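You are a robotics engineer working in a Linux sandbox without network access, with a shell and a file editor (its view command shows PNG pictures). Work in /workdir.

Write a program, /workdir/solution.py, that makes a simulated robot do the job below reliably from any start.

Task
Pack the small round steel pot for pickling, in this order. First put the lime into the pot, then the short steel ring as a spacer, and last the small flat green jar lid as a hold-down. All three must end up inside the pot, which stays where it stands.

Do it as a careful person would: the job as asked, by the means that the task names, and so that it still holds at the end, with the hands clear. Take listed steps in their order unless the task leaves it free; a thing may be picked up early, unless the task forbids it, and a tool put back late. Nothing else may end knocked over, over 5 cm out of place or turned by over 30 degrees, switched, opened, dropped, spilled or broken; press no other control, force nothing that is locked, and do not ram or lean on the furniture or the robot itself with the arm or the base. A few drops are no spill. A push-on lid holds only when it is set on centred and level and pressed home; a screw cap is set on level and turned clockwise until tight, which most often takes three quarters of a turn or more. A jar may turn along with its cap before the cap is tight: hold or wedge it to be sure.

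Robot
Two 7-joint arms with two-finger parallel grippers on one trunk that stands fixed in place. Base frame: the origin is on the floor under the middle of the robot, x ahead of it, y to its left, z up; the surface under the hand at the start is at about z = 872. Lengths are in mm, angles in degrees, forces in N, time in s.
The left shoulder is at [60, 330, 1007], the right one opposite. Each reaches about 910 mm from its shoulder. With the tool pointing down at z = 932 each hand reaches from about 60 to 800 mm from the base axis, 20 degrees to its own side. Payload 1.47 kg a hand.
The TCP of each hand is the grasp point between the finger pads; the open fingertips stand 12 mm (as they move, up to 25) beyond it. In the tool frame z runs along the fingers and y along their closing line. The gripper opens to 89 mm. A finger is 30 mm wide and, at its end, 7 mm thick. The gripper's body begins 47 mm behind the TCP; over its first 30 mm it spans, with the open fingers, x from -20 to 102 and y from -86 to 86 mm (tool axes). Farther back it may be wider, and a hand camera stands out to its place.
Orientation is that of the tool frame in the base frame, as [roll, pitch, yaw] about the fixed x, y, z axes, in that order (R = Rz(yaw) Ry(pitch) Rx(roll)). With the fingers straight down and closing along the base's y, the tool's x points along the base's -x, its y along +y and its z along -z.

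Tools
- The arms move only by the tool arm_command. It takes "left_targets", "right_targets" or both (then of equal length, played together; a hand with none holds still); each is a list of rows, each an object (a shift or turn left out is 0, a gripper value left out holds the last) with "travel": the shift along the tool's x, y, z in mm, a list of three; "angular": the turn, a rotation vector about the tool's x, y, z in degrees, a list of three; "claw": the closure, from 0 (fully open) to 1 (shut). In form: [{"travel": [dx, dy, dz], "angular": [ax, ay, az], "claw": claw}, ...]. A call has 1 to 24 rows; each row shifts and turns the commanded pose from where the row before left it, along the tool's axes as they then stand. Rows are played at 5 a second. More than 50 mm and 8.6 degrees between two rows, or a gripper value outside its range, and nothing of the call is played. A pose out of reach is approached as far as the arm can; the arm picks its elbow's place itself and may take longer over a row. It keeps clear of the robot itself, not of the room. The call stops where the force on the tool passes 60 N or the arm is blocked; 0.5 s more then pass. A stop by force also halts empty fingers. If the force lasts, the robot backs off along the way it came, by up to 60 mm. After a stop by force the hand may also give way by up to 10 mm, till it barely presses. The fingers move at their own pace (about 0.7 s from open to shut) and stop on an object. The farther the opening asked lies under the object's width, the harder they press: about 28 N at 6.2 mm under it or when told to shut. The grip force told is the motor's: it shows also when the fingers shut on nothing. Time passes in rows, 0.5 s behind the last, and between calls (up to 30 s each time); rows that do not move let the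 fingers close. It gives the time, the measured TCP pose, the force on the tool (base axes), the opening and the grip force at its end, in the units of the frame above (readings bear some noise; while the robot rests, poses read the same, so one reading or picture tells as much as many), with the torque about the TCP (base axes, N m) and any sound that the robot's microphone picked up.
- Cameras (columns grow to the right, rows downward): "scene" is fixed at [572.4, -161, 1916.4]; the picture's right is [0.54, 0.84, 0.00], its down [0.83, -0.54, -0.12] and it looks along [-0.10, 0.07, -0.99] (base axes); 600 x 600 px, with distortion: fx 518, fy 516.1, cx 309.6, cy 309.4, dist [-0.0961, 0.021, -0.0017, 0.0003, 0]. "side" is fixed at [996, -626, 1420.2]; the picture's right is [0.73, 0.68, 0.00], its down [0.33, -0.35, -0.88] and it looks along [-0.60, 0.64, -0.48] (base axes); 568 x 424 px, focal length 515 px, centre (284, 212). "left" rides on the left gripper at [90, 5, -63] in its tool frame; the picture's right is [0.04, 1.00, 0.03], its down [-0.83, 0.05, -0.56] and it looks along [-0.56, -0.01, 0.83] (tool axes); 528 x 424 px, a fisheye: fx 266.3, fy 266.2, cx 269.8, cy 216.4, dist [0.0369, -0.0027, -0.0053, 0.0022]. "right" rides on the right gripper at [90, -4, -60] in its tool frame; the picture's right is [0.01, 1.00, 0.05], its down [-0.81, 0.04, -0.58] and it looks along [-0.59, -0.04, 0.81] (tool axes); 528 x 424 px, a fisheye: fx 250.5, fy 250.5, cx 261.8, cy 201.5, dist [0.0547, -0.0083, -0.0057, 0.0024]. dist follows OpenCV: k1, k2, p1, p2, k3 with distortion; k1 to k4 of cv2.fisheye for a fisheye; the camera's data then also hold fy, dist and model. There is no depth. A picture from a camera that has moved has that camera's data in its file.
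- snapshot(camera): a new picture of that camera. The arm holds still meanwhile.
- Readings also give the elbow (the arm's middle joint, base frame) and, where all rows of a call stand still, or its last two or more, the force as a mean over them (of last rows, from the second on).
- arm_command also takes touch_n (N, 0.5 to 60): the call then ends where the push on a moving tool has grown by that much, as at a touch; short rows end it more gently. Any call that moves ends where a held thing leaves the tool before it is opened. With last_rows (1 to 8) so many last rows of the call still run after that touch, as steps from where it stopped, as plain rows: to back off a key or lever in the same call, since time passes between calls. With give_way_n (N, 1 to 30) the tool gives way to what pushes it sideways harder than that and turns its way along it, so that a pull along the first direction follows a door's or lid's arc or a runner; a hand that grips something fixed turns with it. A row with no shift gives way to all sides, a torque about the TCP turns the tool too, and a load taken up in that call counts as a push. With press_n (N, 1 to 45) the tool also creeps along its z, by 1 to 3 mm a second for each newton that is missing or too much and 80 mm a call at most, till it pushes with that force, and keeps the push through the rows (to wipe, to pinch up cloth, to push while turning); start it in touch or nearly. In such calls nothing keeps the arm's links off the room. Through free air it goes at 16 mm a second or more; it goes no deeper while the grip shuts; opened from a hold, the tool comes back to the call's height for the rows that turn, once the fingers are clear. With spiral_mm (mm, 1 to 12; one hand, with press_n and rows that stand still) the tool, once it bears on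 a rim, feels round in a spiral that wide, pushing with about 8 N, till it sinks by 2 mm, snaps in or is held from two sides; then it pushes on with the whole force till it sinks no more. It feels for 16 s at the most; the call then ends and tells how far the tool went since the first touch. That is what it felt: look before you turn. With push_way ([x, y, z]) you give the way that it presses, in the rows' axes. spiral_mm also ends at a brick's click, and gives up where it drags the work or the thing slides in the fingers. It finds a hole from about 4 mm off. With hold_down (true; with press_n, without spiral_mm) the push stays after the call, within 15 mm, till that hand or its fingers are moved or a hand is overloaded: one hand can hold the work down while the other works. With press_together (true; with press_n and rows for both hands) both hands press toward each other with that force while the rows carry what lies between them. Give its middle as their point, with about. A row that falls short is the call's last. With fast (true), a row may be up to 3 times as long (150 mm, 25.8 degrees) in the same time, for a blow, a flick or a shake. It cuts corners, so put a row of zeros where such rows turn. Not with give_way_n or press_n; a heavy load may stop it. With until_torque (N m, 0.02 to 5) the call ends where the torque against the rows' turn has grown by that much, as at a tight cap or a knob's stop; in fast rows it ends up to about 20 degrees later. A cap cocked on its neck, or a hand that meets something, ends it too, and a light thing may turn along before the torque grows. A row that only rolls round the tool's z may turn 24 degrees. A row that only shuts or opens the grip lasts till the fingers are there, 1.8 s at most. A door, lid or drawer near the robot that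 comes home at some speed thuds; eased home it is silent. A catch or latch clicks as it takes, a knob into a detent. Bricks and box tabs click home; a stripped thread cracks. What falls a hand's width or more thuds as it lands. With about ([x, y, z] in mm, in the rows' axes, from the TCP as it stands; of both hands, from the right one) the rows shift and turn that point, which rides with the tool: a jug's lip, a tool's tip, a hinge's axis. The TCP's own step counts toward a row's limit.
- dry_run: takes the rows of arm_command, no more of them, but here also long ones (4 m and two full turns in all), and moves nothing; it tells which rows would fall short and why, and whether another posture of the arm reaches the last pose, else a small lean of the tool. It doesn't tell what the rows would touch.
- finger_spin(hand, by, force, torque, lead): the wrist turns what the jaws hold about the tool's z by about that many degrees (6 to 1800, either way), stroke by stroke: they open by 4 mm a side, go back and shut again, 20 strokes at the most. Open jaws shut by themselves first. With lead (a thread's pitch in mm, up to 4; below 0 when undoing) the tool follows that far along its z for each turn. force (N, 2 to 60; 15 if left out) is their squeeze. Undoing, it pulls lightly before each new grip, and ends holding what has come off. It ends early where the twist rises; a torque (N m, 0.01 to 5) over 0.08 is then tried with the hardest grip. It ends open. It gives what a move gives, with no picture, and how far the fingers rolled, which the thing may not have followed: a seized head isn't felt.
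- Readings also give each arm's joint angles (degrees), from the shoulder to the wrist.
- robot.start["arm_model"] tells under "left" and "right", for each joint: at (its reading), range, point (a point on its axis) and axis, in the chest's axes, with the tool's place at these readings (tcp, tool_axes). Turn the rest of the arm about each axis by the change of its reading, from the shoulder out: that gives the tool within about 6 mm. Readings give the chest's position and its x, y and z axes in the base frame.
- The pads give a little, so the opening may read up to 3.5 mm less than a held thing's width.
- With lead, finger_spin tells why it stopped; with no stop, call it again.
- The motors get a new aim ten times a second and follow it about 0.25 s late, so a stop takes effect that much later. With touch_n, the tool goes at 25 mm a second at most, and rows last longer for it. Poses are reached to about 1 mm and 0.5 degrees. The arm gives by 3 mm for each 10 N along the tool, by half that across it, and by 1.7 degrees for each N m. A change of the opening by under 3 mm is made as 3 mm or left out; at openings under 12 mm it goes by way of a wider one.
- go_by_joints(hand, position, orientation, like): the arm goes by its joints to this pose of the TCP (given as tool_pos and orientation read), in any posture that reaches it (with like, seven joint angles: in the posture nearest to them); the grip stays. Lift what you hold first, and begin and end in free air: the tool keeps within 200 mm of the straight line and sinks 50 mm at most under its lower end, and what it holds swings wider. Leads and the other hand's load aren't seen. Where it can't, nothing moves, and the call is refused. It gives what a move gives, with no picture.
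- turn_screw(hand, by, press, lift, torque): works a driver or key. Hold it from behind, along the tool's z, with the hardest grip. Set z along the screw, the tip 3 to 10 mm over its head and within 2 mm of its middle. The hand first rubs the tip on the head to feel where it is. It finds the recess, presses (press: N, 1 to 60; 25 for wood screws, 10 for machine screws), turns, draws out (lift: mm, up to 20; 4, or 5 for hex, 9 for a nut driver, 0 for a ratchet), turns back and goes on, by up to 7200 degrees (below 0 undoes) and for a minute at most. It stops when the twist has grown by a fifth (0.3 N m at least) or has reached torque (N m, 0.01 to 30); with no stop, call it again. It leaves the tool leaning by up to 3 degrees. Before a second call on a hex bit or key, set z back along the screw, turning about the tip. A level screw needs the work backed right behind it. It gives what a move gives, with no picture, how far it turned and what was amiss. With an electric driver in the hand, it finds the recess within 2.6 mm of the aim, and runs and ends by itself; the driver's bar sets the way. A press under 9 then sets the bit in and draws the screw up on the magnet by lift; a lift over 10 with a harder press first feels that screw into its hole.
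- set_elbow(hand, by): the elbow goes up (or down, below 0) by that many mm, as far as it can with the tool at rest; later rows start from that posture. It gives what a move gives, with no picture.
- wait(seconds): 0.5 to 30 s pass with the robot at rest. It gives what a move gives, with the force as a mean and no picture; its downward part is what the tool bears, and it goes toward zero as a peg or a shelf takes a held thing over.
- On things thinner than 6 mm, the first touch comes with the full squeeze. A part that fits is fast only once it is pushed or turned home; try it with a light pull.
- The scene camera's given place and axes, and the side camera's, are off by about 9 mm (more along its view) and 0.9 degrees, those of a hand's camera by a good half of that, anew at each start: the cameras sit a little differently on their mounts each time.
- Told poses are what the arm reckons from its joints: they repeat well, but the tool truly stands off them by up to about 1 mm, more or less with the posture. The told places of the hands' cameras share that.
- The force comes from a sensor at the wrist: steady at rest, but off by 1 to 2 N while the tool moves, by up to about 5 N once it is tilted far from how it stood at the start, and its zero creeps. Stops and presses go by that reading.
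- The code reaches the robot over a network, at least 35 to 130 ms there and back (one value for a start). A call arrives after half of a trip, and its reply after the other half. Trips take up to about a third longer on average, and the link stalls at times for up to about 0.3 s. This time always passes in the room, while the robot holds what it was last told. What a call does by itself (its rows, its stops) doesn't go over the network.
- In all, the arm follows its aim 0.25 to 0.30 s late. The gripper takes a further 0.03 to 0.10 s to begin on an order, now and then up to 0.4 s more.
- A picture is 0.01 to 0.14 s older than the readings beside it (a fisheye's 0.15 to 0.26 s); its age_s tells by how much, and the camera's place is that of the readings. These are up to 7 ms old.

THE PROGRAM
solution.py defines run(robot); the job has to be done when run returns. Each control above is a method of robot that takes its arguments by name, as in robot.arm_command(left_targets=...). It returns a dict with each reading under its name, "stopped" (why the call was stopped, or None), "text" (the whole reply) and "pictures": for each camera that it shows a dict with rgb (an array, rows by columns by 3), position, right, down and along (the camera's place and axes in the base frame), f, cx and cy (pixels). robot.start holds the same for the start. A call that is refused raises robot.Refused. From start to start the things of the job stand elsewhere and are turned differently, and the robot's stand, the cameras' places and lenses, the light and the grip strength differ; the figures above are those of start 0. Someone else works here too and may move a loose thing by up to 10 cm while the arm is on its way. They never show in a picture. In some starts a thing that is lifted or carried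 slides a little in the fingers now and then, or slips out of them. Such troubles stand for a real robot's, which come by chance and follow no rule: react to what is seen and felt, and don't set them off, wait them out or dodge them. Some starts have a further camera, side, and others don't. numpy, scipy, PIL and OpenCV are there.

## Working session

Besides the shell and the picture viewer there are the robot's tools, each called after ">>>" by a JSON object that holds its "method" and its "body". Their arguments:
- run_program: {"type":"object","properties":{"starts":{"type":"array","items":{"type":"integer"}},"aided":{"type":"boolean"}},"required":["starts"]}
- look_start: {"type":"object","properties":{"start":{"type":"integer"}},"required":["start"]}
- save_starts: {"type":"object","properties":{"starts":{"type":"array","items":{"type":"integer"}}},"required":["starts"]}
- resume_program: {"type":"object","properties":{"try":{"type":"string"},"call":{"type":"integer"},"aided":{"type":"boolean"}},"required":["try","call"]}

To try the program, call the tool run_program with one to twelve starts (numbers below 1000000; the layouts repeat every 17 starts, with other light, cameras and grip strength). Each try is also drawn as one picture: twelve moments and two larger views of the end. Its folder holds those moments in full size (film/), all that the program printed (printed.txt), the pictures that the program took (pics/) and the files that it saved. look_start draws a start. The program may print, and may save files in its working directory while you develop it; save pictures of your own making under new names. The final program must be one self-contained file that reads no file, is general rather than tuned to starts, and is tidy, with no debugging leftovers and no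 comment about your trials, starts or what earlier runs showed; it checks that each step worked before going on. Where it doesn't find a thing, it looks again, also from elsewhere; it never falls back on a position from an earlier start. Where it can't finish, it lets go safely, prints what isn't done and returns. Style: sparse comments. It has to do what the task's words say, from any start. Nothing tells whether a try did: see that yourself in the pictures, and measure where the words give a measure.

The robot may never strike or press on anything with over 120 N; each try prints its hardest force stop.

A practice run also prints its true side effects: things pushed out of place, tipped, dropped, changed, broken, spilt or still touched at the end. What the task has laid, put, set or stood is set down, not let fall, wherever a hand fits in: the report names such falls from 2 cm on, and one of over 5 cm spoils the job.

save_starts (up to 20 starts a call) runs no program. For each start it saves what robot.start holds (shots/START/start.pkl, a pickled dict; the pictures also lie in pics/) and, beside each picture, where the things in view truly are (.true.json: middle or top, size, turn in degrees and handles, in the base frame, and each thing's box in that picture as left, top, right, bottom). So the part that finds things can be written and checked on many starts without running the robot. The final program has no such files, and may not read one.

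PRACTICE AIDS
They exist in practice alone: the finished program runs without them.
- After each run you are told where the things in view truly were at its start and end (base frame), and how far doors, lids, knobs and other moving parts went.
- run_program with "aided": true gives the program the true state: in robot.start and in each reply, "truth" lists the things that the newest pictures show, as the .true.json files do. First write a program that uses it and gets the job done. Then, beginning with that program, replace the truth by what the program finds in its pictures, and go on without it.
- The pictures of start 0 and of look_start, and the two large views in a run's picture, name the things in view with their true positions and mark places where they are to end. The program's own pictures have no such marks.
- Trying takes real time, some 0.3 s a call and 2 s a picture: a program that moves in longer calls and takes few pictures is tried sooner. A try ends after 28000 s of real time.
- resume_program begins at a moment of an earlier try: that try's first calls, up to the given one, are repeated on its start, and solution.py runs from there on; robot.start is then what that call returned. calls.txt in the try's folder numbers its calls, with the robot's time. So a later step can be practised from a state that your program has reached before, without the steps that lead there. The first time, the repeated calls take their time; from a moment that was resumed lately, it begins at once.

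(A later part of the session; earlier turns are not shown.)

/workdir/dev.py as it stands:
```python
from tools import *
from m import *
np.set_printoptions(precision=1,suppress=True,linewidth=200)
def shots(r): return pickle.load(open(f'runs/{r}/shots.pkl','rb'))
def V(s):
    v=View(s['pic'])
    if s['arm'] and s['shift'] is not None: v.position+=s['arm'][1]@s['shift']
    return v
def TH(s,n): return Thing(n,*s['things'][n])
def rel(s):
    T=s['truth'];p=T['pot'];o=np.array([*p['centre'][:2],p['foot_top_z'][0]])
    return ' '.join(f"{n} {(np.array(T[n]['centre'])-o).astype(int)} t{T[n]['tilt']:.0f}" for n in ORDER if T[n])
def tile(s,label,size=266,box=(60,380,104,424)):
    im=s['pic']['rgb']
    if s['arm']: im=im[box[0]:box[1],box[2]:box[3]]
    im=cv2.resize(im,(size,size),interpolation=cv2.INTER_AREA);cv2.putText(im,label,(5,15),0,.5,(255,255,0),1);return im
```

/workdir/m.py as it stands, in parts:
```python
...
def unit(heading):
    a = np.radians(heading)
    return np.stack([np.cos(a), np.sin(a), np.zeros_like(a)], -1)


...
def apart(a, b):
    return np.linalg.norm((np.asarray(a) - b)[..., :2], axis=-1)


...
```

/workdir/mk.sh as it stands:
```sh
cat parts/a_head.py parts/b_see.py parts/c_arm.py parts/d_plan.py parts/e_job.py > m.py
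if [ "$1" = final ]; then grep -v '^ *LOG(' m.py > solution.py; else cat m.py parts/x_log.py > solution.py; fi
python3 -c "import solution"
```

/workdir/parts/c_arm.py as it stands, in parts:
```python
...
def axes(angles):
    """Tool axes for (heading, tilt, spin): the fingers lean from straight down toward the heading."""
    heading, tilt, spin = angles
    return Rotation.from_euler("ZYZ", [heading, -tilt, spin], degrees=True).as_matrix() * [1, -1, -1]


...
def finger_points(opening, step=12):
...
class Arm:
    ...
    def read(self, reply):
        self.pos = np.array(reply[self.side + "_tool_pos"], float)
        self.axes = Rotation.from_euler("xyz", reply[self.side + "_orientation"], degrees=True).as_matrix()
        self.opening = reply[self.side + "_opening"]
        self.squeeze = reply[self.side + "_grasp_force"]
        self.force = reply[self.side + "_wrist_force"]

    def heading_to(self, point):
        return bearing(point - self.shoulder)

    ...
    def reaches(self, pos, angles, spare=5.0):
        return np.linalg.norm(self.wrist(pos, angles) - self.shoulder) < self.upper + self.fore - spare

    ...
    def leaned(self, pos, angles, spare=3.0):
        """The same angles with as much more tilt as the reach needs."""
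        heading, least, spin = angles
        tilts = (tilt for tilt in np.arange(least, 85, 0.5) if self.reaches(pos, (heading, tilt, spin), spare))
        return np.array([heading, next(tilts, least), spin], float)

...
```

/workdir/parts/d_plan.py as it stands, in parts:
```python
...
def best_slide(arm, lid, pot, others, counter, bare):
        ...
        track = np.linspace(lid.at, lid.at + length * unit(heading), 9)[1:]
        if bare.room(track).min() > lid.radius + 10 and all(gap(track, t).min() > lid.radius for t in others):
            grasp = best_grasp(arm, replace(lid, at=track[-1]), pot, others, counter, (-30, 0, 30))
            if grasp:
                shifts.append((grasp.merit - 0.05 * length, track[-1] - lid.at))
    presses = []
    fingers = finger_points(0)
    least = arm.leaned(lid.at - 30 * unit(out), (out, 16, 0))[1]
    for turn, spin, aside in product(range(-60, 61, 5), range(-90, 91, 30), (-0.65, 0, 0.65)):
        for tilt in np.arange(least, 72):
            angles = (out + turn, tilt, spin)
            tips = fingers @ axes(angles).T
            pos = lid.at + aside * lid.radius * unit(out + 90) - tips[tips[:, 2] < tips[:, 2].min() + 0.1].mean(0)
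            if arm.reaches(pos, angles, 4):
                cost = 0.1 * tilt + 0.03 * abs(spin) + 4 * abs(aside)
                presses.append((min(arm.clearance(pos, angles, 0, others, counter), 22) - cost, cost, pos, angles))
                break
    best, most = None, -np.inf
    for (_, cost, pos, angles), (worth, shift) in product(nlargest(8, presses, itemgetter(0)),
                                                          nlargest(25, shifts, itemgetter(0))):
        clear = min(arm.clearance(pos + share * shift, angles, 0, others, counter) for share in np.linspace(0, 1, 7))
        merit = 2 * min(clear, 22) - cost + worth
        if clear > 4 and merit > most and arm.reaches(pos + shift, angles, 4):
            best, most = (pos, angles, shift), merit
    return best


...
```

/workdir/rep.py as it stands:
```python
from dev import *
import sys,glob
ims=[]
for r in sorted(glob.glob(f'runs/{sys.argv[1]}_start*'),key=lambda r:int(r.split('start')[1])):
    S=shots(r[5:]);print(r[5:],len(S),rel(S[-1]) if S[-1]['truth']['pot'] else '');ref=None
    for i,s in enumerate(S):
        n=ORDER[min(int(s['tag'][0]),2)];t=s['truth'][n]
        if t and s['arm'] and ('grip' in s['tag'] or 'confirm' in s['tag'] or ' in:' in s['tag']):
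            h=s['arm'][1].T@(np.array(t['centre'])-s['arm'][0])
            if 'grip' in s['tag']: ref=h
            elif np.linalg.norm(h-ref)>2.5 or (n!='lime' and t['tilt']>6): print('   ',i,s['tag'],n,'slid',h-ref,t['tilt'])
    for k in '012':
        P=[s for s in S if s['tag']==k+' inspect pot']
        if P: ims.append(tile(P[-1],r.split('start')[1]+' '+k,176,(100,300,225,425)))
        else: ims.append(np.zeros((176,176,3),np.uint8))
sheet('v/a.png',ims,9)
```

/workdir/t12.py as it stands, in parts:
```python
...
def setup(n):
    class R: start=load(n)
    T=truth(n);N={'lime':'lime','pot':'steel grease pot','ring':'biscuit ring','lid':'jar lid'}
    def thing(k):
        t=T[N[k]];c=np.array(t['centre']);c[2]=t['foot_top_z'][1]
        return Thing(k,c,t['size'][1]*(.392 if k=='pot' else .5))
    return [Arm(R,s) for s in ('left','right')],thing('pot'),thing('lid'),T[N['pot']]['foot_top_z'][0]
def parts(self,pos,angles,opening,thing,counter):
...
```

```bash
cd /workdir && cat t12.py; python3 t5.py "(1,14,16,18,31,33,35,48,50,52)"; ls runs | tail -30
```

```text
from dev import *
import sys
def setup(n):
    class R: start=load(n)
    T=truth(n);N={'lime':'lime','pot':'steel grease pot','ring':'biscuit ring','lid':'jar lid'}
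    def thing(k):
        t=T[N[k]];c=np.array(t['centre']);c[2]=t['foot_top_z'][1]
        return Thing(k,c,t['size'][1]*(.392 if k=='pot' else .5))
    return [Arm(R,s) for s in ('left','right')],thing('pot'),thing('lid'),T[N['pot']]['foot_top_z'][0]
def parts(self,pos,angles,opening,thing,counter):
    turn = axes(angles);wrist = self.wrist(pos, angles);span = np.linalg.norm(wrist - self.shoulder);out = (wrist - self.shoulder) / span
    along = min((span ** 2 + self.upper ** 2 - self.fore ** 2) / (2 * span), self.upper)
    elbow = self.shoulder + along * out + 0.8 * np.sqrt(self.upper ** 2 - along ** 2) * UP
    across = np.cross(out, turn[:, 2]);across /= np.linalg.norm(across)
    forearm = np.array([wrist + t * (elbow - wrist) + s * across for t, s in product(np.linspace(0, 0.8, 9), (-65, -30, 0, 30, 65))])
    body = pos + HAND_POINTS @ turn.T
    g=gap(body,thing)
    return np.array([body[:, 2].min() - counter, forearm[:, 2].min() - 45 - counter,g.min(),gap(pos + finger_points(opening) @ turn.T,thing).min(),gap(forearm, thing).min() - 45]),HAND_POINTS[g.argmin()]
if __name__=='__main__':
  for n in (14,1,16):
    arms,pot,lid,c=setup(n);print(n,pot,lid,c)
    for arm in arms:
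        out=arm.heading_to(lid.at)
        for turn in range(-80,81,10):
            for tilt in range(20,80):
                g=Grasp(arm,lid,(out+turn,tilt,0),0)
                if arm.reaches(g.pos(c),g.angles,3):
                    print(arm.side,turn,tilt,*parts(arm,g.pos(c),g.angles,2*lid.radius+8,pot,c));break
1 | lime right 0 4 c70 0.2s | ring right 0 4 c84 0.3s | lid slide left (array([-66.,  66.,   0.]), array([-36., 135.,   0.]), 12) | lid slide right (array([76., 49.,  0.]), array([ -36., -135.,    0.]), 24) 4.2s 
14 | lime right 0 26 c70 0.1s | ring right 0 30 c28 0.1s | lid slide left None | lid slide right None 3.1s 
16 | lime right 0 22 c74 0.1s | ring left 0 28 c42 0.3s | lid slide left (array([-39.,  63., -30.]), array([-36., 135.,   0.]), 9) | lid slide right (array([45., 56.,  0.]), array([ -83., -143.,    0.]), 25) 3.5s 
18 | lime right 0 4 c70 0.2s | ring right 0 4 c84 0.3s | lid slide left (array([-66.,  65.,   0.]), array([-36., 135.,   0.]), 12) | lid slide right (array([76., 48.,  0.]), array([ -36., -135.,    0.]), 24) 4.1s 
31 | lime right 0 26 c70 0.1s | ring right 0 30 c28 0.1s | lid slide left None | lid slide right (array([-33.,  62.,   0.]), array([-117.,  117.,    0.]), 4) 3.2s 
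33 | lime right 0 22 c74 0.2s | ring left 0 28 c42 0.3s | lid slide left (array([-39.,  64., -30.]), array([-36., 135.,   0.]), 9) | lid slide right (array([45., 57.,  0.]), array([ -83., -143.,    0.]), 24) 3.5s 
35 | lime right 0 4 c70 0.2s | ring right 0 4 c84 0.3s | lid slide left (array([-66.,  65.,   0.]), array([-36., 135.,   0.]), 12) | lid slide right (array([76., 48.,  0.]), array([ -36., -135.,    0.]), 24) 4.1s 
48 | lime right 0 26 c70 0.1s | ring right 0 30 c28 0.1s | lid slide left None | lid slide right (array([-33.,  62.,   0.]), array([-117.,  117.,    0.]), 5) 3.4s 
50 | lime right 0 22 c74 0.2s | ring left 0 28 c42 0.3s | lid slide left (array([-39.,  63., -30.]), array([-36., 135.,   0.]), 9) | lid slide right (array([45., 57.,  0.]), array([ -83., -143.,    0.]), 24) 3.9s 
52 | lime right 0 4 c69 0.2s | ring right 0 4 c84 0.3s | lid slide left (array([-66.,  65.,   0.]), array([-36., 135.,   0.]), 12) | lid slide right (array([76., 48.,  0.]), array([ -36., -135.,    0.]), 24) 4.1s 
020_start116
020_start117
020_start118
020_start119
021_start116
022_start107
022_start108
022_start110
022_start111
022_start113
022_start116
022_start118
022_start119
023_start116
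024_start116
025_start116
026_start349
026_start366
026_start383
026_start400
026_start417
026_start434
026_start451
026_start468
026_start485
026_start502
027_start1
027_start103
027_start118
027_start16
```

```bash
cd /workdir && cat > t16.py <<'E'
from t12 import *
for n in eval(sys.argv[1]):
    arms,pot,lid,c=setup(n);arm=arms[1];print(n,pot.at,pot.radius,lid.at,lid.radius,c, apart(lid.at,arm.shoulder))
    out = arm.heading_to(lid.at)
    fingers = finger_points(0)
    least = arm.leaned(lid.at - 30 * unit(out), (out, 16, 0))[1]
    R=[]
    for turn, spin, aside,back in product(range(-60, 61, 5), range(-90, 91, 15), (-0.65, 0, 0.65),(0,.4)):
        for tilt in np.arange(least, 72):
            angles = (out + turn, tilt, spin)
            tips = fingers @ axes(angles).T
            pos = lid.at + aside * lid.radius * unit(out + 90)*(1 if back==0 else .8) -back*lid.radius*unit(out) - tips[tips[:, 2] < tips[:, 2].min() + 0.1].mean(0)
            if arm.reaches(pos, angles, 4):
                p=parts(arm,pos,angles,0,pot,c)
                R.append((p[0].min(),turn,tilt,spin,aside,back,*p))
                break
    for r in sorted(R,key=lambda r:-r[0])[:14]: print(np.round(r[0],1),*r[1:])
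E
python3 t16.py "(14,31)"
```

```text
14 [ 798. -335. 1077.] 44.688 [ 931. -300.  995.] 34.0 984.0 871.4798714399548
7.5 -30 58.5 -15 0.65 0 [24.  16.9  7.5  9.5 68.9] [ -2.4  52.  -69. ]
6.3 -30 60.5 75 0.65 0 [ 6.3 10.4  6.6 59.8 69.3] [-60.  10. -77.]
4.0 -35 62.5 0 0.65 0 [17.9  4.   7.9 10.7 78.3] [-24.  52. -58.]
3.6 -40 63.5 -15 0.65 0.4 [14.3  3.6  3.6  6.9 94.6] [ 19.2  52.  -47. ]
3.4 -35 59.5 75 0.65 0.4 [ 7.8 14.   3.4 50.8 84.8] [-60.  20. -77.]
2.3 -35 63.5 30 0.65 0 [15.5  2.3  4.9 23.1 78.8] [-33.  50. -80.]
2.2 -40 62.5 0 0.65 0.4 [17.9  8.3  2.2  4.3 93.8] [-13.2  52.  -47. ]
2.1 -25 55.5 75 0.65 0 [13.7 24.6  2.1 55.2 61.1] [-60.   0. -77.]
2.0 -25 55.5 -15 0.65 0 [29.8 32.1  2.   4.2 60.9] [-13.2  52.  -80. ]
1.7 -30 59.5 45 0.65 0 [14.3 15.6  1.7 35.  68.9] [-60.  20. -77.]
1.7 -35 58.5 45 0.65 0.4 [15.7 20.5  1.7 28.5 84.4] [-60.  20. -77.]
1.5 -35 64.5 -15 0.65 0 [12.4  1.5 11.  13.3 79.2] [ 19.2  52.  -69. ]
1.4 -35 62.5 15 0.65 0 [16.3  8.3  1.4 11.  78.1] [-24.  52. -69.]
1.4 -35 62.5 -30 0.65 0 [17.1  5.6  1.4 11.2 78.3] [ 30.  52. -69.]
31 [ 798. -335. 1077.] 44.688 [ 931. -300.  995.] 34.0 984.0 871.3868145232632
7.5 -30 58.5 -15 0.65 0 [24.  17.2  7.5  9.4 68.9] [ -2.4  52.  -69. ]
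6.3 -30 60.5 75 0.65 0 [ 6.3 10.8  6.6 59.8 69.3] [-60.  10. -77.]
4.3 -35 62.5 0 0.65 0 [17.9  4.3  7.9 10.7 78.3] [-24.  52. -58.]
3.5 -40 63.5 -15 0.65 0.4 [14.3  4.   3.5  6.9 94.5] [ 19.2  52.  -47. ]
3.4 -35 59.5 75 0.65 0.4 [ 7.8 14.3  3.4 50.7 84.7] [-60.  20. -77.]
2.6 -35 63.5 30 0.65 0 [15.5  2.6  4.9 23.1 78.8] [-33.  50. -80.]
2.2 -40 61.5 0 0.65 0.4 [19.8  6.8  2.2  4.3 93.5] [-13.2  52.  -47. ]
2.0 -25 55.5 75 0.65 0 [13.7 24.9  2.  55.2 61.1] [-60.   0. -77.]
2.0 -25 55.5 -15 0.65 0 [29.8 32.5  2.   4.2 60.9] [-13.2  52.  -80. ]
1.8 -35 64.5 -15 0.65 0 [12.4  1.8 11.  13.3 79.2] [ 19.2  52.  -69. ]
1.7 -30 59.5 45 0.65 0 [14.3 16.   1.7 35.  68.9] [-60.  20. -77.]
1.7 -35 58.5 45 0.65 0.4 [15.7 20.8  1.7 28.5 84.4] [-60.  20. -77.]
1.4 -35 62.5 15 0.65 0 [16.3  8.6  1.4 11.  78.1] [-24.  52. -69.]
1.3 -35 62.5 -30 0.65 0 [17.1  6.   1.3 11.2 78.2] [ 30.  52. -69.]
```

```bash
cd /workdir && for r in 026_start349 026_start366 026_start383 026_start400 026_start417 020_start116; do echo $r; grep -h slide runs/$r/log.txt runs/$r/printed.txt 2>/dev/null | head -3; done; ls runs/020_start116; ls runs | grep -E "start(14|31|48)$"
```

```text
026_start349
026_start366
026_start383
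026_start400
026_start417
020_start116
27 slide [-32.9  61.5   0. ] [-134.4  134.4    0. ]
38 slide [-32.9  60.5   0. ] [-134.4  134.4    0. ]
49 slide [-32.9  60.5   0. ] [-134.4  134.4    0. ]
arm.txt
calls.txt
film
film.png
log.txt
pics
printed.txt
shots.pkl
solution.py
011_start14
015_start14
016_start14
```

```bash
cd /workdir && grep -H "slide" runs/*/log.txt runs/*/printed.txt 2>/dev/null | cut -c1-140 | head -40; cat runs/026_start349/printed.txt | head -20; cat parts/x_exp.py
```

```text
runs/017_start103/log.txt:27 slide [ 70.6  41.  -60. ] [ -70.  -121.2    0. ]
runs/020_start116/log.txt:27 slide [-32.9  61.5   0. ] [-134.4  134.4    0. ]
runs/020_start116/log.txt:38 slide [-32.9  60.5   0. ] [-134.4  134.4    0. ]
runs/020_start116/log.txt:49 slide [-32.9  60.5   0. ] [-134.4  134.4    0. ]
runs/020_start116/log.txt:60 slide [-32.9  61.5   0. ] [-134.4  134.4    0. ]
runs/020_start116/log.txt:71 slide [-32.9  60.5   0. ] [-116.7  116.7    0. ]
runs/020_start116/log.txt:82 slide [-32.9  60.5   0. ] [-134.4  134.4    0. ]
runs/020_start118/log.txt:31 slide [44.6 56.5  0. ] [ -82.5 -142.9    0. ]
runs/020_start118/log.txt:42 slide [53.8 57.5  0. ] [ -82.5 -142.9    0. ]
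runs/022_start116/log.txt:27 slide [-32.9  61.5   0. ] [-134.4  134.4    0. ]
runs/022_start116/log.txt:33 slide [-33.1  62.    0. ] [-82.5 142.9   0. ]
runs/022_start116/log.txt:39 slide [-33.  63.  60.] [-134.4  134.4    0. ]
runs/022_start116/log.txt:50 slide [-32.5  62.   60. ] [-116.7  116.7    0. ]
runs/022_start116/log.txt:61 slide [-32.1  59.    0. ] [-116.7  116.7    0. ]
runs/022_start116/log.txt:67 slide [-32.2  60.    0. ] [-134.4  134.4    0. ]
runs/022_start118/log.txt:31 slide [44.6 56.5  0. ] [ -82.5 -142.9    0. ]
runs/003_start0/printed.txt:wrist 604.442625422264 {'stopped': None, 'text': 'every row is in reach', 'every row is in reach': '', 'truth': 
runs/003_start0/printed.txt:wrist 633.8352767146715 {'stopped': None, 'text': 'every row is in reach', 'every row is in reach': '', 'truth':
runs/003_start0/printed.txt:wrist 641.682811179162 {'stopped': None, 'text': 'every row is in reach', 'every row is in reach': '', 'truth': 
runs/003_start0/printed.txt:wrist 647.5709106182217 {'stopped': None, 'text': 'every row is in reach', 'every row is in reach': '', 'truth':
runs/003_start0/printed.txt:wrist 653.461045813011 {'stopped': None, 'text': 'right hand would fall short: row 1 (row 1: the arm is stretche
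runs/016_start14/printed.txt:slide [-33.  64.   0.] [-134.4  134.4    0. ]
runs/016_start16/printed.txt:slide [44.6 57.5  0. ] [ -82.5 -142.9    0. ]
| spin 0 moved 17 mu 0.22 | spin 45 moved 16 mu 0.23 | spin 90 moved 15 mu 0.25 

def run(robot):
    np.set_printoptions(precision=1, suppress=True)
    p=Packer(robot)
    for a in p.arms: p.park(a)
    def T(cam,n): return [t for t in robot.snapshot(camera=cam)['truth'] if t['name']==n][0]
    t=T('scene','jar lid');L=np.array([*t['centre'][:2],t['foot_top_z'][1]]);c=t['foot_top_z'][0]
    arm=p.nearest_arm(L);out=arm.heading_to(L);arm.set_opening(0)
    def rows(v,n): return [{'travel':(arm.axes.T@np.array(v,float)).tolist()}]*n
    arm.go(L+200*UP,(out,50,0));o=''
    for spin,sg in ((0,1),(45,-1),(90,1)):
        an=(out,50,spin);tips=finger_points(0)@axes(an).T
        pos=L-tips[tips[:,2]<tips[:,2].min()+.1].mean(0)
        arm.go(pos+40*UP,an);arm.go(pos+8*UP,an,step=8)
        f0=np.array(robot.wait(seconds=.5)[arm.side+'_wrist_force'])
        arm.play(rows([0,0,-1.5],12),touch_n=2.5)
        arm.play(rows([0,0,0],6)+rows(2*sg*unit(out+90),8),press_n=f0[2]+8,push_way=(arm.axes.T@-UP).tolist())
        f=arm.force-f0
        arm.go(arm.pos+40*UP,step=10)
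        N=np.array([*T(arm.side,'jar lid')['centre'][:2],L[2]])
        o+=f'| spin {spin} moved {apart(N,L):.0f} mu {np.hypot(*f[:2])/f[2]:.2f} ';L=N
    print(o)
```

```bash
cd /workdir && python3 - <<'E'
p='parts/d_plan.py';s=open(p).read()
s=s.replace("range(-90, 91, 30), (-0.65, 0, 0.65)","range(-90, 91, 15), (-0.65, 0, 0.65)")
s=s.replace("if clear > 4 and merit > most","if clear > -2 and merit > most")
open(p,'w').write(s)
E
sh mk.sh; python3 t5.py "(1,14,16,31,48)"
```

```text
1 | lime right 0 4 c70 0.2s | ring right 0 4 c84 0.3s | lid slide left (array([-61.,  60.,  45.]), array([-36., 135.,   0.]), 13) | lid slide right (array([ 61.,  32., -45.]), array([ -36., -135.,    0.]), 24) 5.5s 
14 | lime right 0 26 c70 0.1s | ring right 0 30 c28 0.1s | lid slide left None | lid slide right (array([-28.,  58., -15.]), array([-117.,  117.,    0.]), 8) 5.2s 
16 | lime right 0 22 c74 0.2s | ring left 0 28 c42 0.3s | lid slide left (array([-39.,  64., -15.]), array([-36., 135.,   0.]), 11) | lid slide right (array([45., 56.,  0.]), array([ -83., -143.,    0.]), 25) 5.1s 
31 | lime right 0 26 c70 0.1s | ring right 0 30 c28 0.1s | lid slide left None | lid slide right (array([-28.,  58., -15.]), array([-117.,  117.,    0.]), 8) 5.2s 
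48 | lime right 0 26 c70 0.1s | ring right 0 30 c28 0.1s | lid slide left None | lid slide right (array([-28.,  58., -15.]), array([-117.,  117.,    0.]), 8) 5.3s 
```

>>> {"method": "run_program", "body": {"starts": [120,133,135,150]}}

```text
start 120: the program ran to its end; ended at 255 s after 141 calls; force stops 0; side effects: none; picture: runs/028_start120/film.png
truly, at the start (base frame, mm): lime middle [468.0, -15.0, 892.0], turned 165.0 degrees; steel grease pot middle [711.0, -115.0, 914.0], turned 161.0 degrees; biscuit ring middle [422.0, 127.0, 887.0], turned -173.0 degrees; jar lid middle [819.0, -118.0, 877.0], turned 90.0 degrees; soap pump middle [551.0, 383.0, 1030.0], slid to -0.0 (shut 0.0, open 15.0); hand soap dispenser middle [547.0, 393.0, 937.0], turned 43.0 degrees
truly, at the end (base frame, mm): lime middle [715.0, -104.0, 896.0], turned 179.0 degrees; steel grease pot middle [710.0, -116.0, 914.0], turned 162.0 degrees; biscuit ring middle [714.0, -112.0, 912.0], turned 136.0 degrees; jar lid middle [710.0, -134.0, 923.0], turned 92.0 degrees; soap pump middle [551.0, 383.0, 1030.0], slid to -0.0 (shut 0.0, open 15.0); hand soap dispenser middle [547.0, 393.0, 937.0], turned 43.0 degrees
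truly, parts that move: soap pump slides from 0 (shut) to 15 (open) mm: -0 at the start, -0 to -0 on the way, -0 at the end; disposal button slides from 0 (shut) to 5 (open) mm: -0 at the start, -0 to -0 on the way, -0 at the end; dishwasher program dial turns from 0 (shut) to 240 (open) degrees: 0 at the start, 0 to 0 on the way, 0 at the end; salad spinner crank turns from 0 (shut) to 360 (open) degrees: -0 at the start, -0 to -0 on the way, -0 at the end; salad spinner basket turns from 0 (shut) to 360 (open) degrees: -0 at the start, -0 to -0 on the way, -0 at the end

start 133: the program ran to its end; ended at 377 s after 196 calls; force stops 0; side effects: none; picture: runs/028_start133/film.png
truly, at the start (base frame, mm): lime middle [695.0, -489.0, 1006.0], turned 137.0 degrees; steel grease pot middle [798.0, -335.0, 1031.0], turned 16.0 degrees; biscuit ring middle [859.0, -221.0, 1000.0], turned -172.0 degrees; jar lid middle [931.0, -300.0, 989.0], turned 90.0 degrees; dishwasher program dial middle [422.0, -94.0, 864.0], turned to 0.0 degrees (shut 0.0, open 240.0)
truly, at the end (base frame, mm): lime middle [805.0, -337.0, 1010.0], turned 91.0 degrees; steel grease pot middle [798.0, -335.0, 1031.0], turned 16.0 degrees; biscuit ring middle [800.0, -344.0, 1036.0], turned -163.0 degrees; jar lid middle [931.0, -300.0, 989.0], turned 90.0 degrees; soap pump middle [644.0, 324.0, 1159.0], slid to -0.0 (shut 0.0, open 17.0); waffle maker plug middle [569.0, 573.0, 1074.0], turned 85.0 degrees; hand soap dispenser middle [632.0, 322.0, 1056.0], turned 119.0 degrees
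truly, parts that move: dishwasher program dial turns from 0 (shut) to 240 (open) degrees: 0 at the start, 0 to 0 on the way, 0 at the end; soap pump slides from 0 (shut) to 17 (open) mm: -0 at the start, -0 to -0 on the way, -0 at the end; disposal button slides from 0 (shut) to 5 (open) mm: -0 at the start, -0 to -0 on the way, -0 at the end; dishwasher start button slides from 0 (shut) to 2 (open) mm: -0 at the start, -0 to -0 on the way, -0 at the end
Setback: the lime stayed in the fingers
Setback: stopped in row 17 (right hand): the force on the tool changed by as much as was asked; the commanded pose now lies on the row's line, as far along as the tool got
Setback: stopped in row 18 (right hand): the force on the tool changed by as much as was asked; the commanded pose now lies on the row's line, as far along as the tool got
Setback: stopped in row 17 (right hand): the force on the tool changed by as much as was asked; the commanded pose now lies on the row's line, as far along as the tool got
Setback: stopped in row 16 (right hand): the force on the tool changed by as much as was asked; the commanded pose now lies on the row's line, as far along as the tool got
Setback: stopped in row 16 (right hand): the force on the tool changed by as much as was asked; the commanded pose now lies on the row's line, as far along as the tool got
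Setback: stopped in row 18 (right hand): the force on the tool changed by as much as was asked; the commanded pose now lies on the row's line, as far along as the tool got
Not in the pot: lid

start 135: the program ran to its end; ended at 300 s after 167 calls; force stops 0; side effects: none; picture: runs/028_start135/film.png
truly, at the start (base frame, mm): lime middle [523.0, -227.0, 978.0], turned -158.0 degrees; steel grease pot middle [732.0, -30.0, 1002.0], turned 88.0 degrees; biscuit ring middle [759.0, 83.0, 972.0], turned 113.0 degrees; jar lid middle [890.0, -34.0, 962.0], turned 89.0 degrees; dishwasher program dial middle [373.0, 134.0, 838.0], turned to 0.0 degrees (shut 0.0, open 240.0); soap pump middle [547.0, 491.0, 1129.0], slid to -0.0 (shut 0.0, open 17.0)
truly, at the end (base frame, mm): lime middle [739.0, -22.0, 982.0], turned -169.0 degrees; steel grease pot middle [730.0, -30.0, 1002.0], turned 90.0 degrees; biscuit ring middle [736.0, -28.0, 1000.0], turned 155.0 degrees; jar lid middle [726.0, -49.0, 1015.0], turned 120.0 degrees; soap pump middle [547.0, 491.0, 1129.0], slid to -0.0 (shut 0.0, open 17.0); hand soap dispenser middle [536.0, 496.0, 1027.0], turned 84.0 degrees
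truly, parts that move: dishwasher program dial turns from 0 (shut) to 240 (open) degrees: 0 at the start, 0 to 0 on the way, 0 at the end; soap pump slides from 0 (shut) to 17 (open) mm: -0 at the start, -0 to -0 on the way, -0 at the end; disposal button slides from 0 (shut) to 5 (open) mm: -0 at the start, -0 to -0 on the way, -0 at the end
Setback: the fingers did not touch down where expected

start 150: the program ran to its end; ended at 270 s after 155 calls; force stops 0; side effects: none; picture: runs/028_start150/film.png
truly, at the start (base frame, mm): lime middle [692.0, -486.0, 1006.0], turned 137.0 degrees; steel grease pot middle [798.0, -335.0, 1031.0], turned 16.0 degrees; biscuit ring middle [859.0, -221.0, 1000.0], turned -172.0 degrees; jar lid middle [931.0, -300.0, 989.0], turned 90.0 degrees; dishwasher program dial middle [422.0, -94.0, 864.0], turned to 0.0 degrees (shut 0.0, open 240.0)
truly, at the end (base frame, mm): lime middle [813.0, -337.0, 1010.0], turned 166.0 degrees; steel grease pot middle [798.0, -335.0, 1031.0], turned 16.0 degrees; biscuit ring middle [808.0, -340.0, 1028.0], turned -155.0 degrees; jar lid middle [794.0, -334.0, 1049.0], turned 147.0 degrees; soap pump middle [644.0, 324.0, 1159.0], slid to -0.0 (shut 0.0, open 17.0); waffle maker plug middle [569.0, 573.0, 1074.0], turned 85.0 degrees; hand soap dispenser middle [632.0, 322.0, 1056.0], turned 119.0 degrees
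truly, parts that move: dishwasher program dial turns from 0 (shut) to 240 (open) degrees: 0 at the start, 0 to 0 on the way, 0 at the end; soap pump slides from 0 (shut) to 17 (open) mm: -0 at the start, -0 to -0 on the way, -0 at the end; disposal button slides from 0 (shut) to 5 (open) mm: -0 at the start, -0 to -0 on the way, -0 at the end; dishwasher start button slides from 0 (shut) to 2 (open) mm: -0 at the start, -0 to -0 on the way, -0 at the end
Setback: the lid is no longer where it was seen
```

```bash
cd /workdir && for s in 120 133 135 150; do echo == $s; cat runs/028_start$s/log.txt | cut -c1-150; done; tail -42 runs/028_start133/arm.txt | cut -c1-150
```

```text
== 120
9 lime right turn -35 tilt 4 merit 17
10 grip 46.8 10.0
12 lime in: width 46.8 squeeze 10.2 short 0.9 aside [0. 0.] lime None tip 8.6 None
18 ring right turn 0 tilt 4 merit 23
19 grip 8.4 21.5
21 ring in: width 8.4 squeeze 21.9 short 2.4 aside [4. 8.] lime [ 3.6  8.4 -0. ] tip 37.1 None
24 changed 0.34
27 slide [ 75.6  50.  -60. ] [ -36.2 -135.2    0. ]
28 touch -0.0
29    share 0.00 [ -6.1  12.1 -24.9] [-2.3, -0.8, 6.0]
30    share 0.05 [ -4.7  11.3 -25. ] [0.2, 1.7, 5.5]
31    share 0.30 [ -4.8  10.8 -24.7] [0.6, 2.0, 5.1]
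32    share 0.65 [ -5.8  12.8 -25.2] [1.0, 1.1, 4.7]
33    share 1.00 [ -4.7  11.9 -25.2] [0.2, 1.9, 5.4]
35 lid right turn 0 tilt 6 merit 17
36 touch 2.1
36 grip 60.8 20.0
38 held lid 0.97 [5.  2.  4.5]
38 lid in: width 60.8 squeeze 20.3 short 0.1 aside [0. 0.] lime [ 2.4  4.8 -0. ] tip -1.5 None
41 changed 0.49
== 133
9 lime right turn 50 tilt 26 merit 9
10 grip 52.8 10.2
12 lime in: width 52.8 squeeze 9.6 short -1.3 aside [5. 0.] lime None tip 21.7 None
18 lime right turn 60 tilt 26 merit 9
19 grip 52.8 9.0
21 lime in: width 52.8 squeeze 7.8 short -0.4 aside [5. 0.] lime None tip 17.2 None
27 ring right turn 0 tilt 30 merit 10
28 grip 8.8 27.7
30 ring in: width 8.4 squeeze 27.9 short 7.2 aside [ 9. -5.] lime [ 3.6 -1.2 -0. ] tip 27.3 touch
33 changed 0.38
36 slide [-28.3  58.5 -15. ] [-116.7  116.7    0. ]
41 slide [-28.2  59.  -15. ] [-116.7  116.7    0. ]
46 slide [-28.3  58.5 -15. ] [-116.7  116.7    0. ]
51 slide [-28.2  59.  -15. ] [-116.7  116.7    0. ]
56 slide [-28.2  58.5 -15. ] [-116.7  116.7    0. ]
61 slide [-28.2  58.5 -15. ] [-116.7  116.7    0. ]
== 135
9 lime right turn 15 tilt 22 merit 11
10 grip 49.7 12.2
12 lime in: width 49.7 squeeze 12.0 short 0.2 aside [6. 2.] lime None tip 34.7 None
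20 ring left turn -50 tilt 28 merit 10
21 grip 8.8 27.5
23 ring in: width 8.8 squeeze 27.9 short 1.6 aside [9. 5.] lime [ 1.2  1.2 -0. ] tip 34.1 None
26 changed 0.42
31 slide [49.6 60.  15. ] [ -82.5 -142.9    0. ]
32 touch 10.8
37 slide [39.6 54.  15. ] [ -82.5 -142.9    0. ]
38 touch 0.5
39    share 0.00 [ -0.6  28.9 -27.2] [-1.0, 0.5, 6.6]
40    share 0.04 [ -1.2  29.5 -27.2] [2.7, 2.7, 6.9]
41    share 0.30 [ -1.   29.6 -27.2] [1.8, 2.4, 5.9]
42    share 0.65 [  0.2  30.2 -27.1] [1.7, 2.5, 6.3]
43    share 1.00 [  2.1  29.9 -27. ] [2.4, 2.4, 6.3]
45 lid right turn -20 tilt 22 merit 11
46 touch -0.1
46 grip 66.8 17.1
48 held lid 0.98 [2. 1. 3.]
48 lid in: width 66.8 squeeze 17.8 short -0.1 aside [0. 0.] lime [ 6.   1.2 -0. ] tip -1.2 None
51 changed 0.54
== 150
9 lime right turn -20 tilt 26 merit 10
10 grip 51.3 9.3
12 lime in: width 51.3 squeeze 8.6 short -0.7 aside [7. 0.] lime None tip 30.8 None
18 ring right turn 0 tilt 30 merit 9
19 grip 8.4 26.6
21 ring in: width 8.4 squeeze 27.4 short 0.1 aside [14. -6.] lime [14.4  0.  -0. ] tip 35.6 None
24 changed 0.38
27 slide [-32.9  62.5   0. ] [-116.7  116.7    0. ]
28 touch -0.3
29    share 0.00 [ 13.1 -31.4 -23. ] [-0.3, -0.7, 8.3]
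30    share 0.04 [ 13.2 -31.3 -23.1] [1.3, -2.3, 7.9]
31    share 0.30 [ 13.8 -31.9 -23. ] [2.1, -1.5, 7.3]
32    share 0.65 [ 12.9 -31.5 -23.1] [1.7, -2.1, 7.5]
33    share 1.00 [ 13.7 -32.6 -23.1] [2.1, -1.6, 6.6]
35 lid right turn -25 tilt 26 merit 10
41 lid right turn -65 tilt 34 merit 6
42 touch 2.9
42 grip 68.0 17.9
44 held lid 0.98 [3.  0.  4.5]
44 lid in: width 68.0 squeeze 17.6 short -0.6 aside [1. 0.] lime [12. -6. -0.] tip -0.7 None
47 changed 0.65
231 r [ 920 -273 1147] e [ 332 -266 1110] [ 18  61 -32  32 -30  35  78] 88.8 0.0 
234 r [ 299 -419 1364] e [  66 -332 1305] [-20  -8   0  50   0 137   9] 88.8 0.0 
238 r [ 767 -379 1156] e [ 253 -355 1231] [-9 30  8 54 -3 67 -1] 88.8 0.1 
240 r [ 768 -293 1159] e [ 250 -327 1234] [-1 29  8 55 -7 66  6] 88.8 0.0 
245 r [ 851 -377 1180] e [ 275 -358 1210] [-10  37  10  53  -2  42  -4] 88.8 0.0 
248 r [ 846 -232 1180] e [ 275 -305 1211] [  5  36   4  53 -11  42  11] 88.8 0.0 
254 r [ 920 -273 1147] e [ 330 -265 1113] [ 19  60 -32  34 -32  33  79] 88.8 0.0 
258 r [ 920 -272 1077] e [ 338 -270 1092] [ 16  63 -24  30 -25  40  71] 88.8 0.0 row 18 (right hand): the force on the tool changed by as much as was 
260 r [ 920 -271 1147] e [ 332 -266 1108] [ 18  61 -31  31 -31  35  78] 88.8 0.0 
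263 r [ 299 -419 1364] e [  69 -332 1304] [-21  -8   1  50   0 138   9] 88.8 0.0 
268 r [ 768 -381 1158] e [ 252 -357 1231] [-10  30  10  54  -4  67  -2] 88.8 0.0 
270 r [ 768 -293 1159] e [ 252 -328 1234] [-1 30  9 55 -8 67  7] 88.8 0.0 
274 r [ 852 -376 1179] e [ 277 -360 1208] [-10  37  11  52  -3  42  -5] 88.8 0.0 
276 r [ 847 -232 1180] e [ 275 -306 1210] [  4  36   6  52 -11  42  11] 88.8 0.1 
282 r [ 921 -272 1147] e [ 334 -270 1104] [ 17  61 -30  29 -32  36  77] 88.8 0.1 
286 r [ 919 -273 1077] e [ 336 -268 1098] [ 16  62 -24  32 -27  39  72] 88.8 0.4 row 17 (right hand): the force on the tool changed by as much as was 
289 r [ 921 -273 1147] e [ 335 -270 1105] [ 17  61 -29  29 -31  36  77] 88.8 0.1 
292 r [ 299 -420 1364] e [  67 -332 1305] [-21  -8   0  50   0 137   9] 88.8 0.1 
297 r [ 766 -377 1155] e [ 250 -355 1234] [-10  30   9  55  -4  67  -1] 88.8 0.0 
299 r [ 768 -293 1158] e [ 252 -327 1233] [-2 30  9 55 -7 66  6] 88.8 0.1 
303 r [ 851 -376 1181] e [ 274 -359 1211] [-10  36  11  53  -3  42  -4] 88.8 0.1 
306 r [ 847 -232 1179] e [ 277 -305 1208] [  4  37   5  52 -11  43  11] 88.8 0.0 
312 r [ 920 -273 1147] e [ 331 -267 1113] [ 18  60 -31  33 -32  34  78] 88.8 0.0 
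316 r [ 920 -272 1078] e [ 337 -270 1093] [ 16  63 -24  30 -26  39  72] 88.8 0.1 row 16 (right hand): the force on the tool changed by as much as was 
318 r [ 921 -273 1148] e [ 334 -269 1105] [ 18  62 -30  29 -31  36  77] 88.8 0.0 
321 r [ 299 -419 1365] e [  70 -334 1303] [-20  -8   0  49   0 138   9] 88.8 0.1 
325 r [ 768 -379 1158] e [ 251 -354 1234] [-9 30  8 55 -3 66 -2] 88.8 0.1 
328 r [ 769 -293 1159] e [ 252 -326 1234] [-1 30  8 55 -7 67  6] 88.8 0.0 
332 r [ 851 -376 1179] e [ 276 -359 1209] [-10  37  10  52  -2  43  -5] 88.8 0.1 
334 r [ 848 -232 1179] e [ 277 -308 1208] [  3  37   8  52 -13  43  12] 88.8 0.1 
340 r [ 920 -271 1148] e [ 331 -268 1113] [ 18  60 -28  32 -35  35  79] 88.8 0.1 
344 r [ 920 -273 1078] e [ 337 -271 1098] [ 16  62 -22  32 -29  39  73] 88.8 0.1 row 16 (right hand): the force on the tool changed by as much as was 
346 r [ 921 -274 1147] e [ 339 -274 1092] [ 15  64 -26  24 -32  39  75] 88.8 0.2 
349 r [ 299 -420 1365] e [  69 -334 1304] [-20  -8   0  49   0 138   9] 88.8 0.0 
354 r [ 768 -380 1159] e [ 251 -354 1234] [-9 30  9 55 -3 66 -2] 88.8 0.1 
356 r [ 768 -293 1158] e [ 251 -326 1234] [-1 30  8 55 -7 67  6] 88.8 0.0 
360 r [ 851 -376 1179] e [ 275 -359 1210] [-10  37  10  53  -2  42  -5] 88.8 0.1 
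362 r [ 847 -232 1180] e [ 277 -305 1210] [  5  37   5  52 -11  43  11] 88.8 0.1 
368 r [ 921 -272 1147] e [ 332 -267 1109] [ 18  61 -31  31 -32  34  78] 88.8 0.0 
372 r [ 919 -272 1077] e [ 337 -269 1097] [ 17  63 -25  32 -26  39  71] 88.8 0.1 row 18 (right hand): the force on the tool changed by as much as was 
374 r [ 919 -272 1149] e [ 330 -264 1115] [ 19  60 -32  33 -31  34  79] 88.8 0.0 
377 r [ 299 -419 1365] e [  69 -333 1304] [-20  -8   0  49   0 138   9] 88.8 0.1 
```

View /workdir/runs/028_start133/film.png

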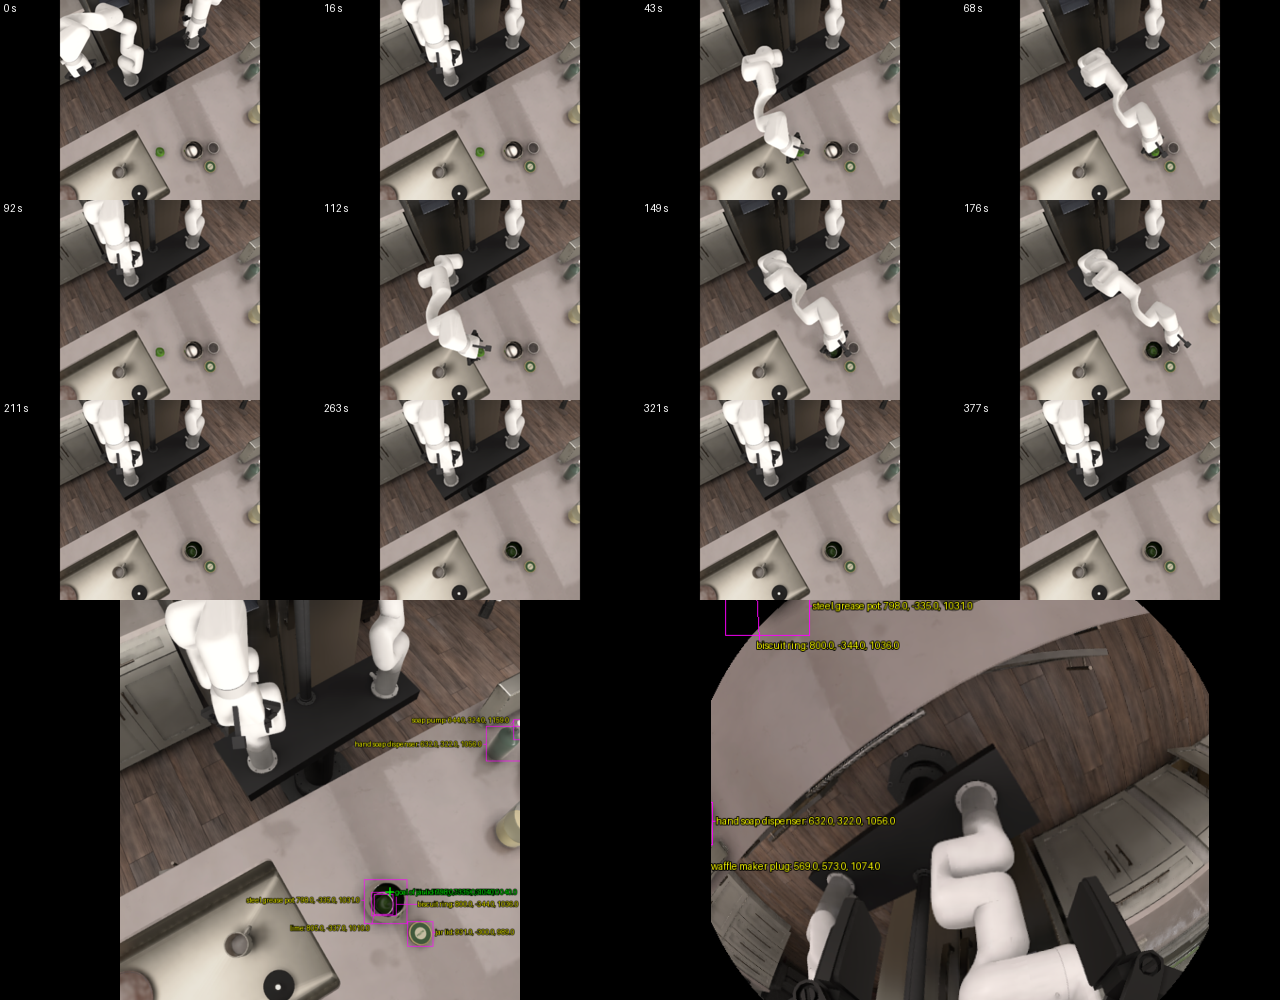

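```bash
cd /workdir && sed -n 18,52p runs/028_start133/arm.txt | cut -c1-130; echo; grep -n "" runs/028_start135/arm.txt | sed -n 74,100p | cut -c1-150; python3 rep.py 028; cat dev.py
```

```text
48 r [ 687 -496 1022] e [ 211 -392 1255] [-23  23   2  83  24  60 -66] 58.0 0.0 
50 r [ 687 -496 1022] e [ 211 -392 1255] [-23  23   2  83  24  61 -66] 55.2 0.1 
51 r [ 687 -496 1022] e [ 211 -392 1255] [-23  23   2  83  24  61 -66] 53.6 6.4 
52 r [ 687 -496 1022] e [ 211 -392 1255] [-23  23   2  83  24  61 -66] 52.8 10.2 
54 r [ 687 -495 1061] e [ 207 -390 1258] [-23  22   1  78  22  66 -64] 52.8 9.7 
56 r [ 687 -496 1145] e [ 224 -401 1245] [-24  26   2  58  21  81 -58] 52.8 9.9 
59 r [ 724 -335 1147] e [ 202 -329 1268] [ 0 18 -1 73  0 61  0] 52.8 9.7 
60 r [ 789 -336 1146] e [ 291 -331 1194] [ 0 40 -1 38  1 74  0] 52.8 9.8 
62 r [ 788 -336 1127] e [ 278 -330 1209] [ 0 37 -1 48  1 69  0] 52.8 9.2 
68 r [ 794 -336 1085] e [ 271 -330 1215] [ 0 35 -1 57  1 60  0] 52.8 9.6 
69 r [ 793 -336 1080] e [ 270 -329 1218] [ 0 34 -1 59  1 59  0] 52.8 9.6 
70 r [ 793 -335 1081] e [ 269 -330 1216] [ 0 34 -1 59  0 59  0] 53.6 0.1 
70 r [ 793 -335 1081] e [ 270 -329 1218] [ 0 34 -1 59  0 59  0] 53.6 0.0 
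71 r [ 793 -336 1081] e [ 270 -329 1218] [ 0 34 -1 59  0 59  0] 52.8 10.8 
73 r [ 793 -336 1127] e [ 284 -330 1202] [ 0 38 -1 45  1 69  0] 53.2 9.3 
74 r [ 793 -336 1146] e [ 295 -331 1189] [ 0 42 -1 36  1 75  0] 53.2 9.0 
77 r [ 686 -497 1146] e [ 220 -405 1247] [-27  26   7  59  18  80 -57] 53.2 9.0 
82 r [ 688 -496 1052] e [ 207 -399 1255] [-27  23   7  79  20  64 -63] 53.2 9.1 
86 r [ 687 -497 1024] e [ 207 -399 1256] [-27  23   7  83  21  60 -65] 53.2 9.0 row 16 (right hand): the force on the tool changed
87 r [ 687 -497 1024] e [ 207 -399 1256] [-27  23   7  83  21  60 -65] 84.4 0.0 
90 r [ 688 -497 1145] e [ 222 -405 1244] [-27  26   7  58  18  80 -57] 84.4 0.1 
92 r [ 300 -420 1363] e [  67 -331 1304] [-22  -8   1  50   0 137   9] 84.4 0.1 
94 r [ 299 -419 1362] e [  65 -331 1305] [-22  -9   1  51   0 137   9] 88.8 0.0 
98 r [ 769 -378 1158] e [ 252 -356 1232] [-10  30  10  54  -4  66  -1] 88.8 0.0 
100 r [ 768 -293 1157] e [ 252 -329 1233] [-2 30 10 55 -8 67  6] 88.8 0.0 
106 r [ 662 -557 1206] e [ 179 -380 1274] [-23  15   2  68   2  68  -7] 88.8 0.1 
108 r [ 698 -418 1205] e [ 190 -350 1274] [-11  16   5  67  -5  68   9] 88.8 0.1 
109 r [ 698 -418 1205] e [ 190 -350 1274] [-11  16   5  67  -5  68   9] 84.0 0.0 
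112 r [ 689 -498 1147] e [ 243 -424 1220] [-30  34  13  46  15  88 -64] 84.0 0.1 
116 r [ 689 -497 1069] e [ 220 -416 1242] [-32  27  13  69  17  73 -70] 84.0 0.1 
118 r [ 689 -498 1023] e [ 217 -421 1243] [-35  27  17  77  17  66 -72] 84.0 0.1 
119 r [ 689 -498 1023] e [ 217 -421 1243] [-35  27  17  77  17  66 -72] 60.8 0.1 
121 r [ 689 -498 1023] e [ 217 -421 1243] [-35  27  17  77  17  66 -72] 58.0 0.5 
122 r [ 689 -497 1024] e [ 217 -421 1243] [-35  27  17  77  17  66 -72] 55.2 0.7 
123 r [ 689 -498 1024] e [ 217 -421 1243] [-35  27  17  77  17  66 -72] 53.2 6.5 

74:190 r [ 299 -420 1336] e [  31 -317 1302] [-22 -16   0  66   0 130   8] 0.0 21.7 
75:192 r [ 300 -420 1336] e [  31 -318 1303] [-22 -16   1  65   0 130   8] 88.8 0.0 
76:197 r [ 721  -83 1131] e [ 239 -298 1242] [  2  28  25  65 -13  60   2] 88.8 0.1 
77:199 r [ 685   -4 1129] e [ 234 -271 1241] [ 11  28  25  64 -17  62  11] 88.8 0.0 
78:204 r [ 836 -131 1152] e [ 282 -308 1203] [  0  39  23  56 -14  38   0] 88.8 0.1 
79:207 r [ 788    5 1151] e [ 271 -255 1203] [ 14  39  19  55 -24  40  17] 88.8 0.0 
80:212 r [ 891  -64 1117] e [ 339 -291 1101] [  0  64  46  35 -11  28 -47] 88.8 0.1 
81:217 r [ 890  -64 1039] e [ 344 -291 1088] [  0  66  42  36 -13  31 -45] 88.8 0.0 
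82:218 r [ 890  -64 1039] e [ 344 -291 1088] [  0  66  42  36 -13  31 -45] 0.0 19.0 
83:220 r [ 891  -64 1001] e [ 346 -297 1082] [  0  67  41  41 -13  26 -45] 0.0 18.8 
84:223 r [890 -64 994] e [ 347 -299 1081] [  0  67  41  42 -13  25 -46] 0.0 19.2 row 8 (right hand): the force on the tool changed by as much as was a
85:226 r [890 -64 994] e [ 347 -301 1082] [ -1  67  42  43 -13  24 -46] 0.0 18.9 
86:230 r [887 -68 994] e [ 345 -310 1090] [ -3  66  42  47 -12  22 -46] 0.0 18.9 
87:234 r [ 866 -106  994] e [ 330 -357 1126] [-13  58  46  65 -12  16 -48] 0.0 18.8 
88:238 r [ 837 -157  994] e [ 306 -406 1155] [-26  53  52  80 -10  12 -51] 0.0 19.0 
89:242 r [ 807 -207  993] e [ 278 -448 1172] [-39  50  59  91 -10  11 -55] 0.0 19.3 
90:244 r [ 807 -210 1018] e [ 272 -444 1181] [-39  48  59  89  -9  15 -54] 0.0 18.9 
91:245 r [ 808 -210 1017] e [ 273 -443 1182] [-38  48  59  89  -9  15 -54] 88.8 0.0 
92:246 r [ 807 -209 1117] e [ 257 -424 1207] [-37  41  61  80  -7  26 -50] 88.8 0.0 
93:250 r [ 788 -255 1164] e [ 260 -349 1226] [-13  33  32  56 -18  60   1] 88.8 0.1 
94:252 r [ 759 -114 1165] e [ 256 -300 1228] [  1  32  29  55 -23  61  15] 88.8 0.1 
95:254 r [ 759 -114 1165] e [ 256 -300 1228] [  1  32  29  55 -23  61  15] 84.0 0.1 
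96:256 r [ 811 -177 1117] e [ 309 -272 1159] [  8  49  19  31 -29  72  28] 84.0 0.1 
97:261 r [ 811 -177 1025] e [ 321 -279 1141] [  7  53  19  36 -26  71  28] 84.0 0.0 
98:263 r [ 811 -177  988] e [ 316 -294 1154] [  3  50  23  48 -30  63  32] 84.0 0.1 
99:266 r [ 810 -177  975] e [ 317 -296 1153] [  3  51  23  49 -30  62  32] 84.0 0.4 row 12 (right hand): the force on the tool changed by as much as w
100:267 r [ 810 -177  980] e [ 315 -296 1156] [  2  50  23  50 -30  62  33] 84.0 0.1 
028_start120 41 
028_start133 61 
028_start135 51 
028_start150 47 
from tools import *
from m import *
np.set_printoptions(precision=1,suppress=True,linewidth=200)
def shots(r): return pickle.load(open(f'runs/{r}/shots.pkl','rb'))
def V(s):
    v=View(s['pic'])
    if s['arm'] and s['shift'] is not None: v.position+=s['arm'][1]@s['shift']
    return v
def TH(s,n): return Thing(n,*s['things'][n])
def rel(s):
    T=s['truth'];p=T['pot'];o=np.array([*p['centre'][:2],p['foot_top_z'][0]])
    return ' '.join(f"{n} {(np.array(T[n]['centre'])-o).astype(int)} t{T[n]['tilt']:.0f}" for n in ORDER if T[n])
def tile(s,label,size=266,box=(60,380,104,424)):
    im=s['pic']['rgb']
    if s['arm']: im=im[box[0]:box[1],box[2]:box[3]]
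    im=cv2.resize(im,(size,size),interpolation=cv2.INTER_AREA);cv2.putText(im,label,(5,15),0,.5,(255,255,0),1);return im
```

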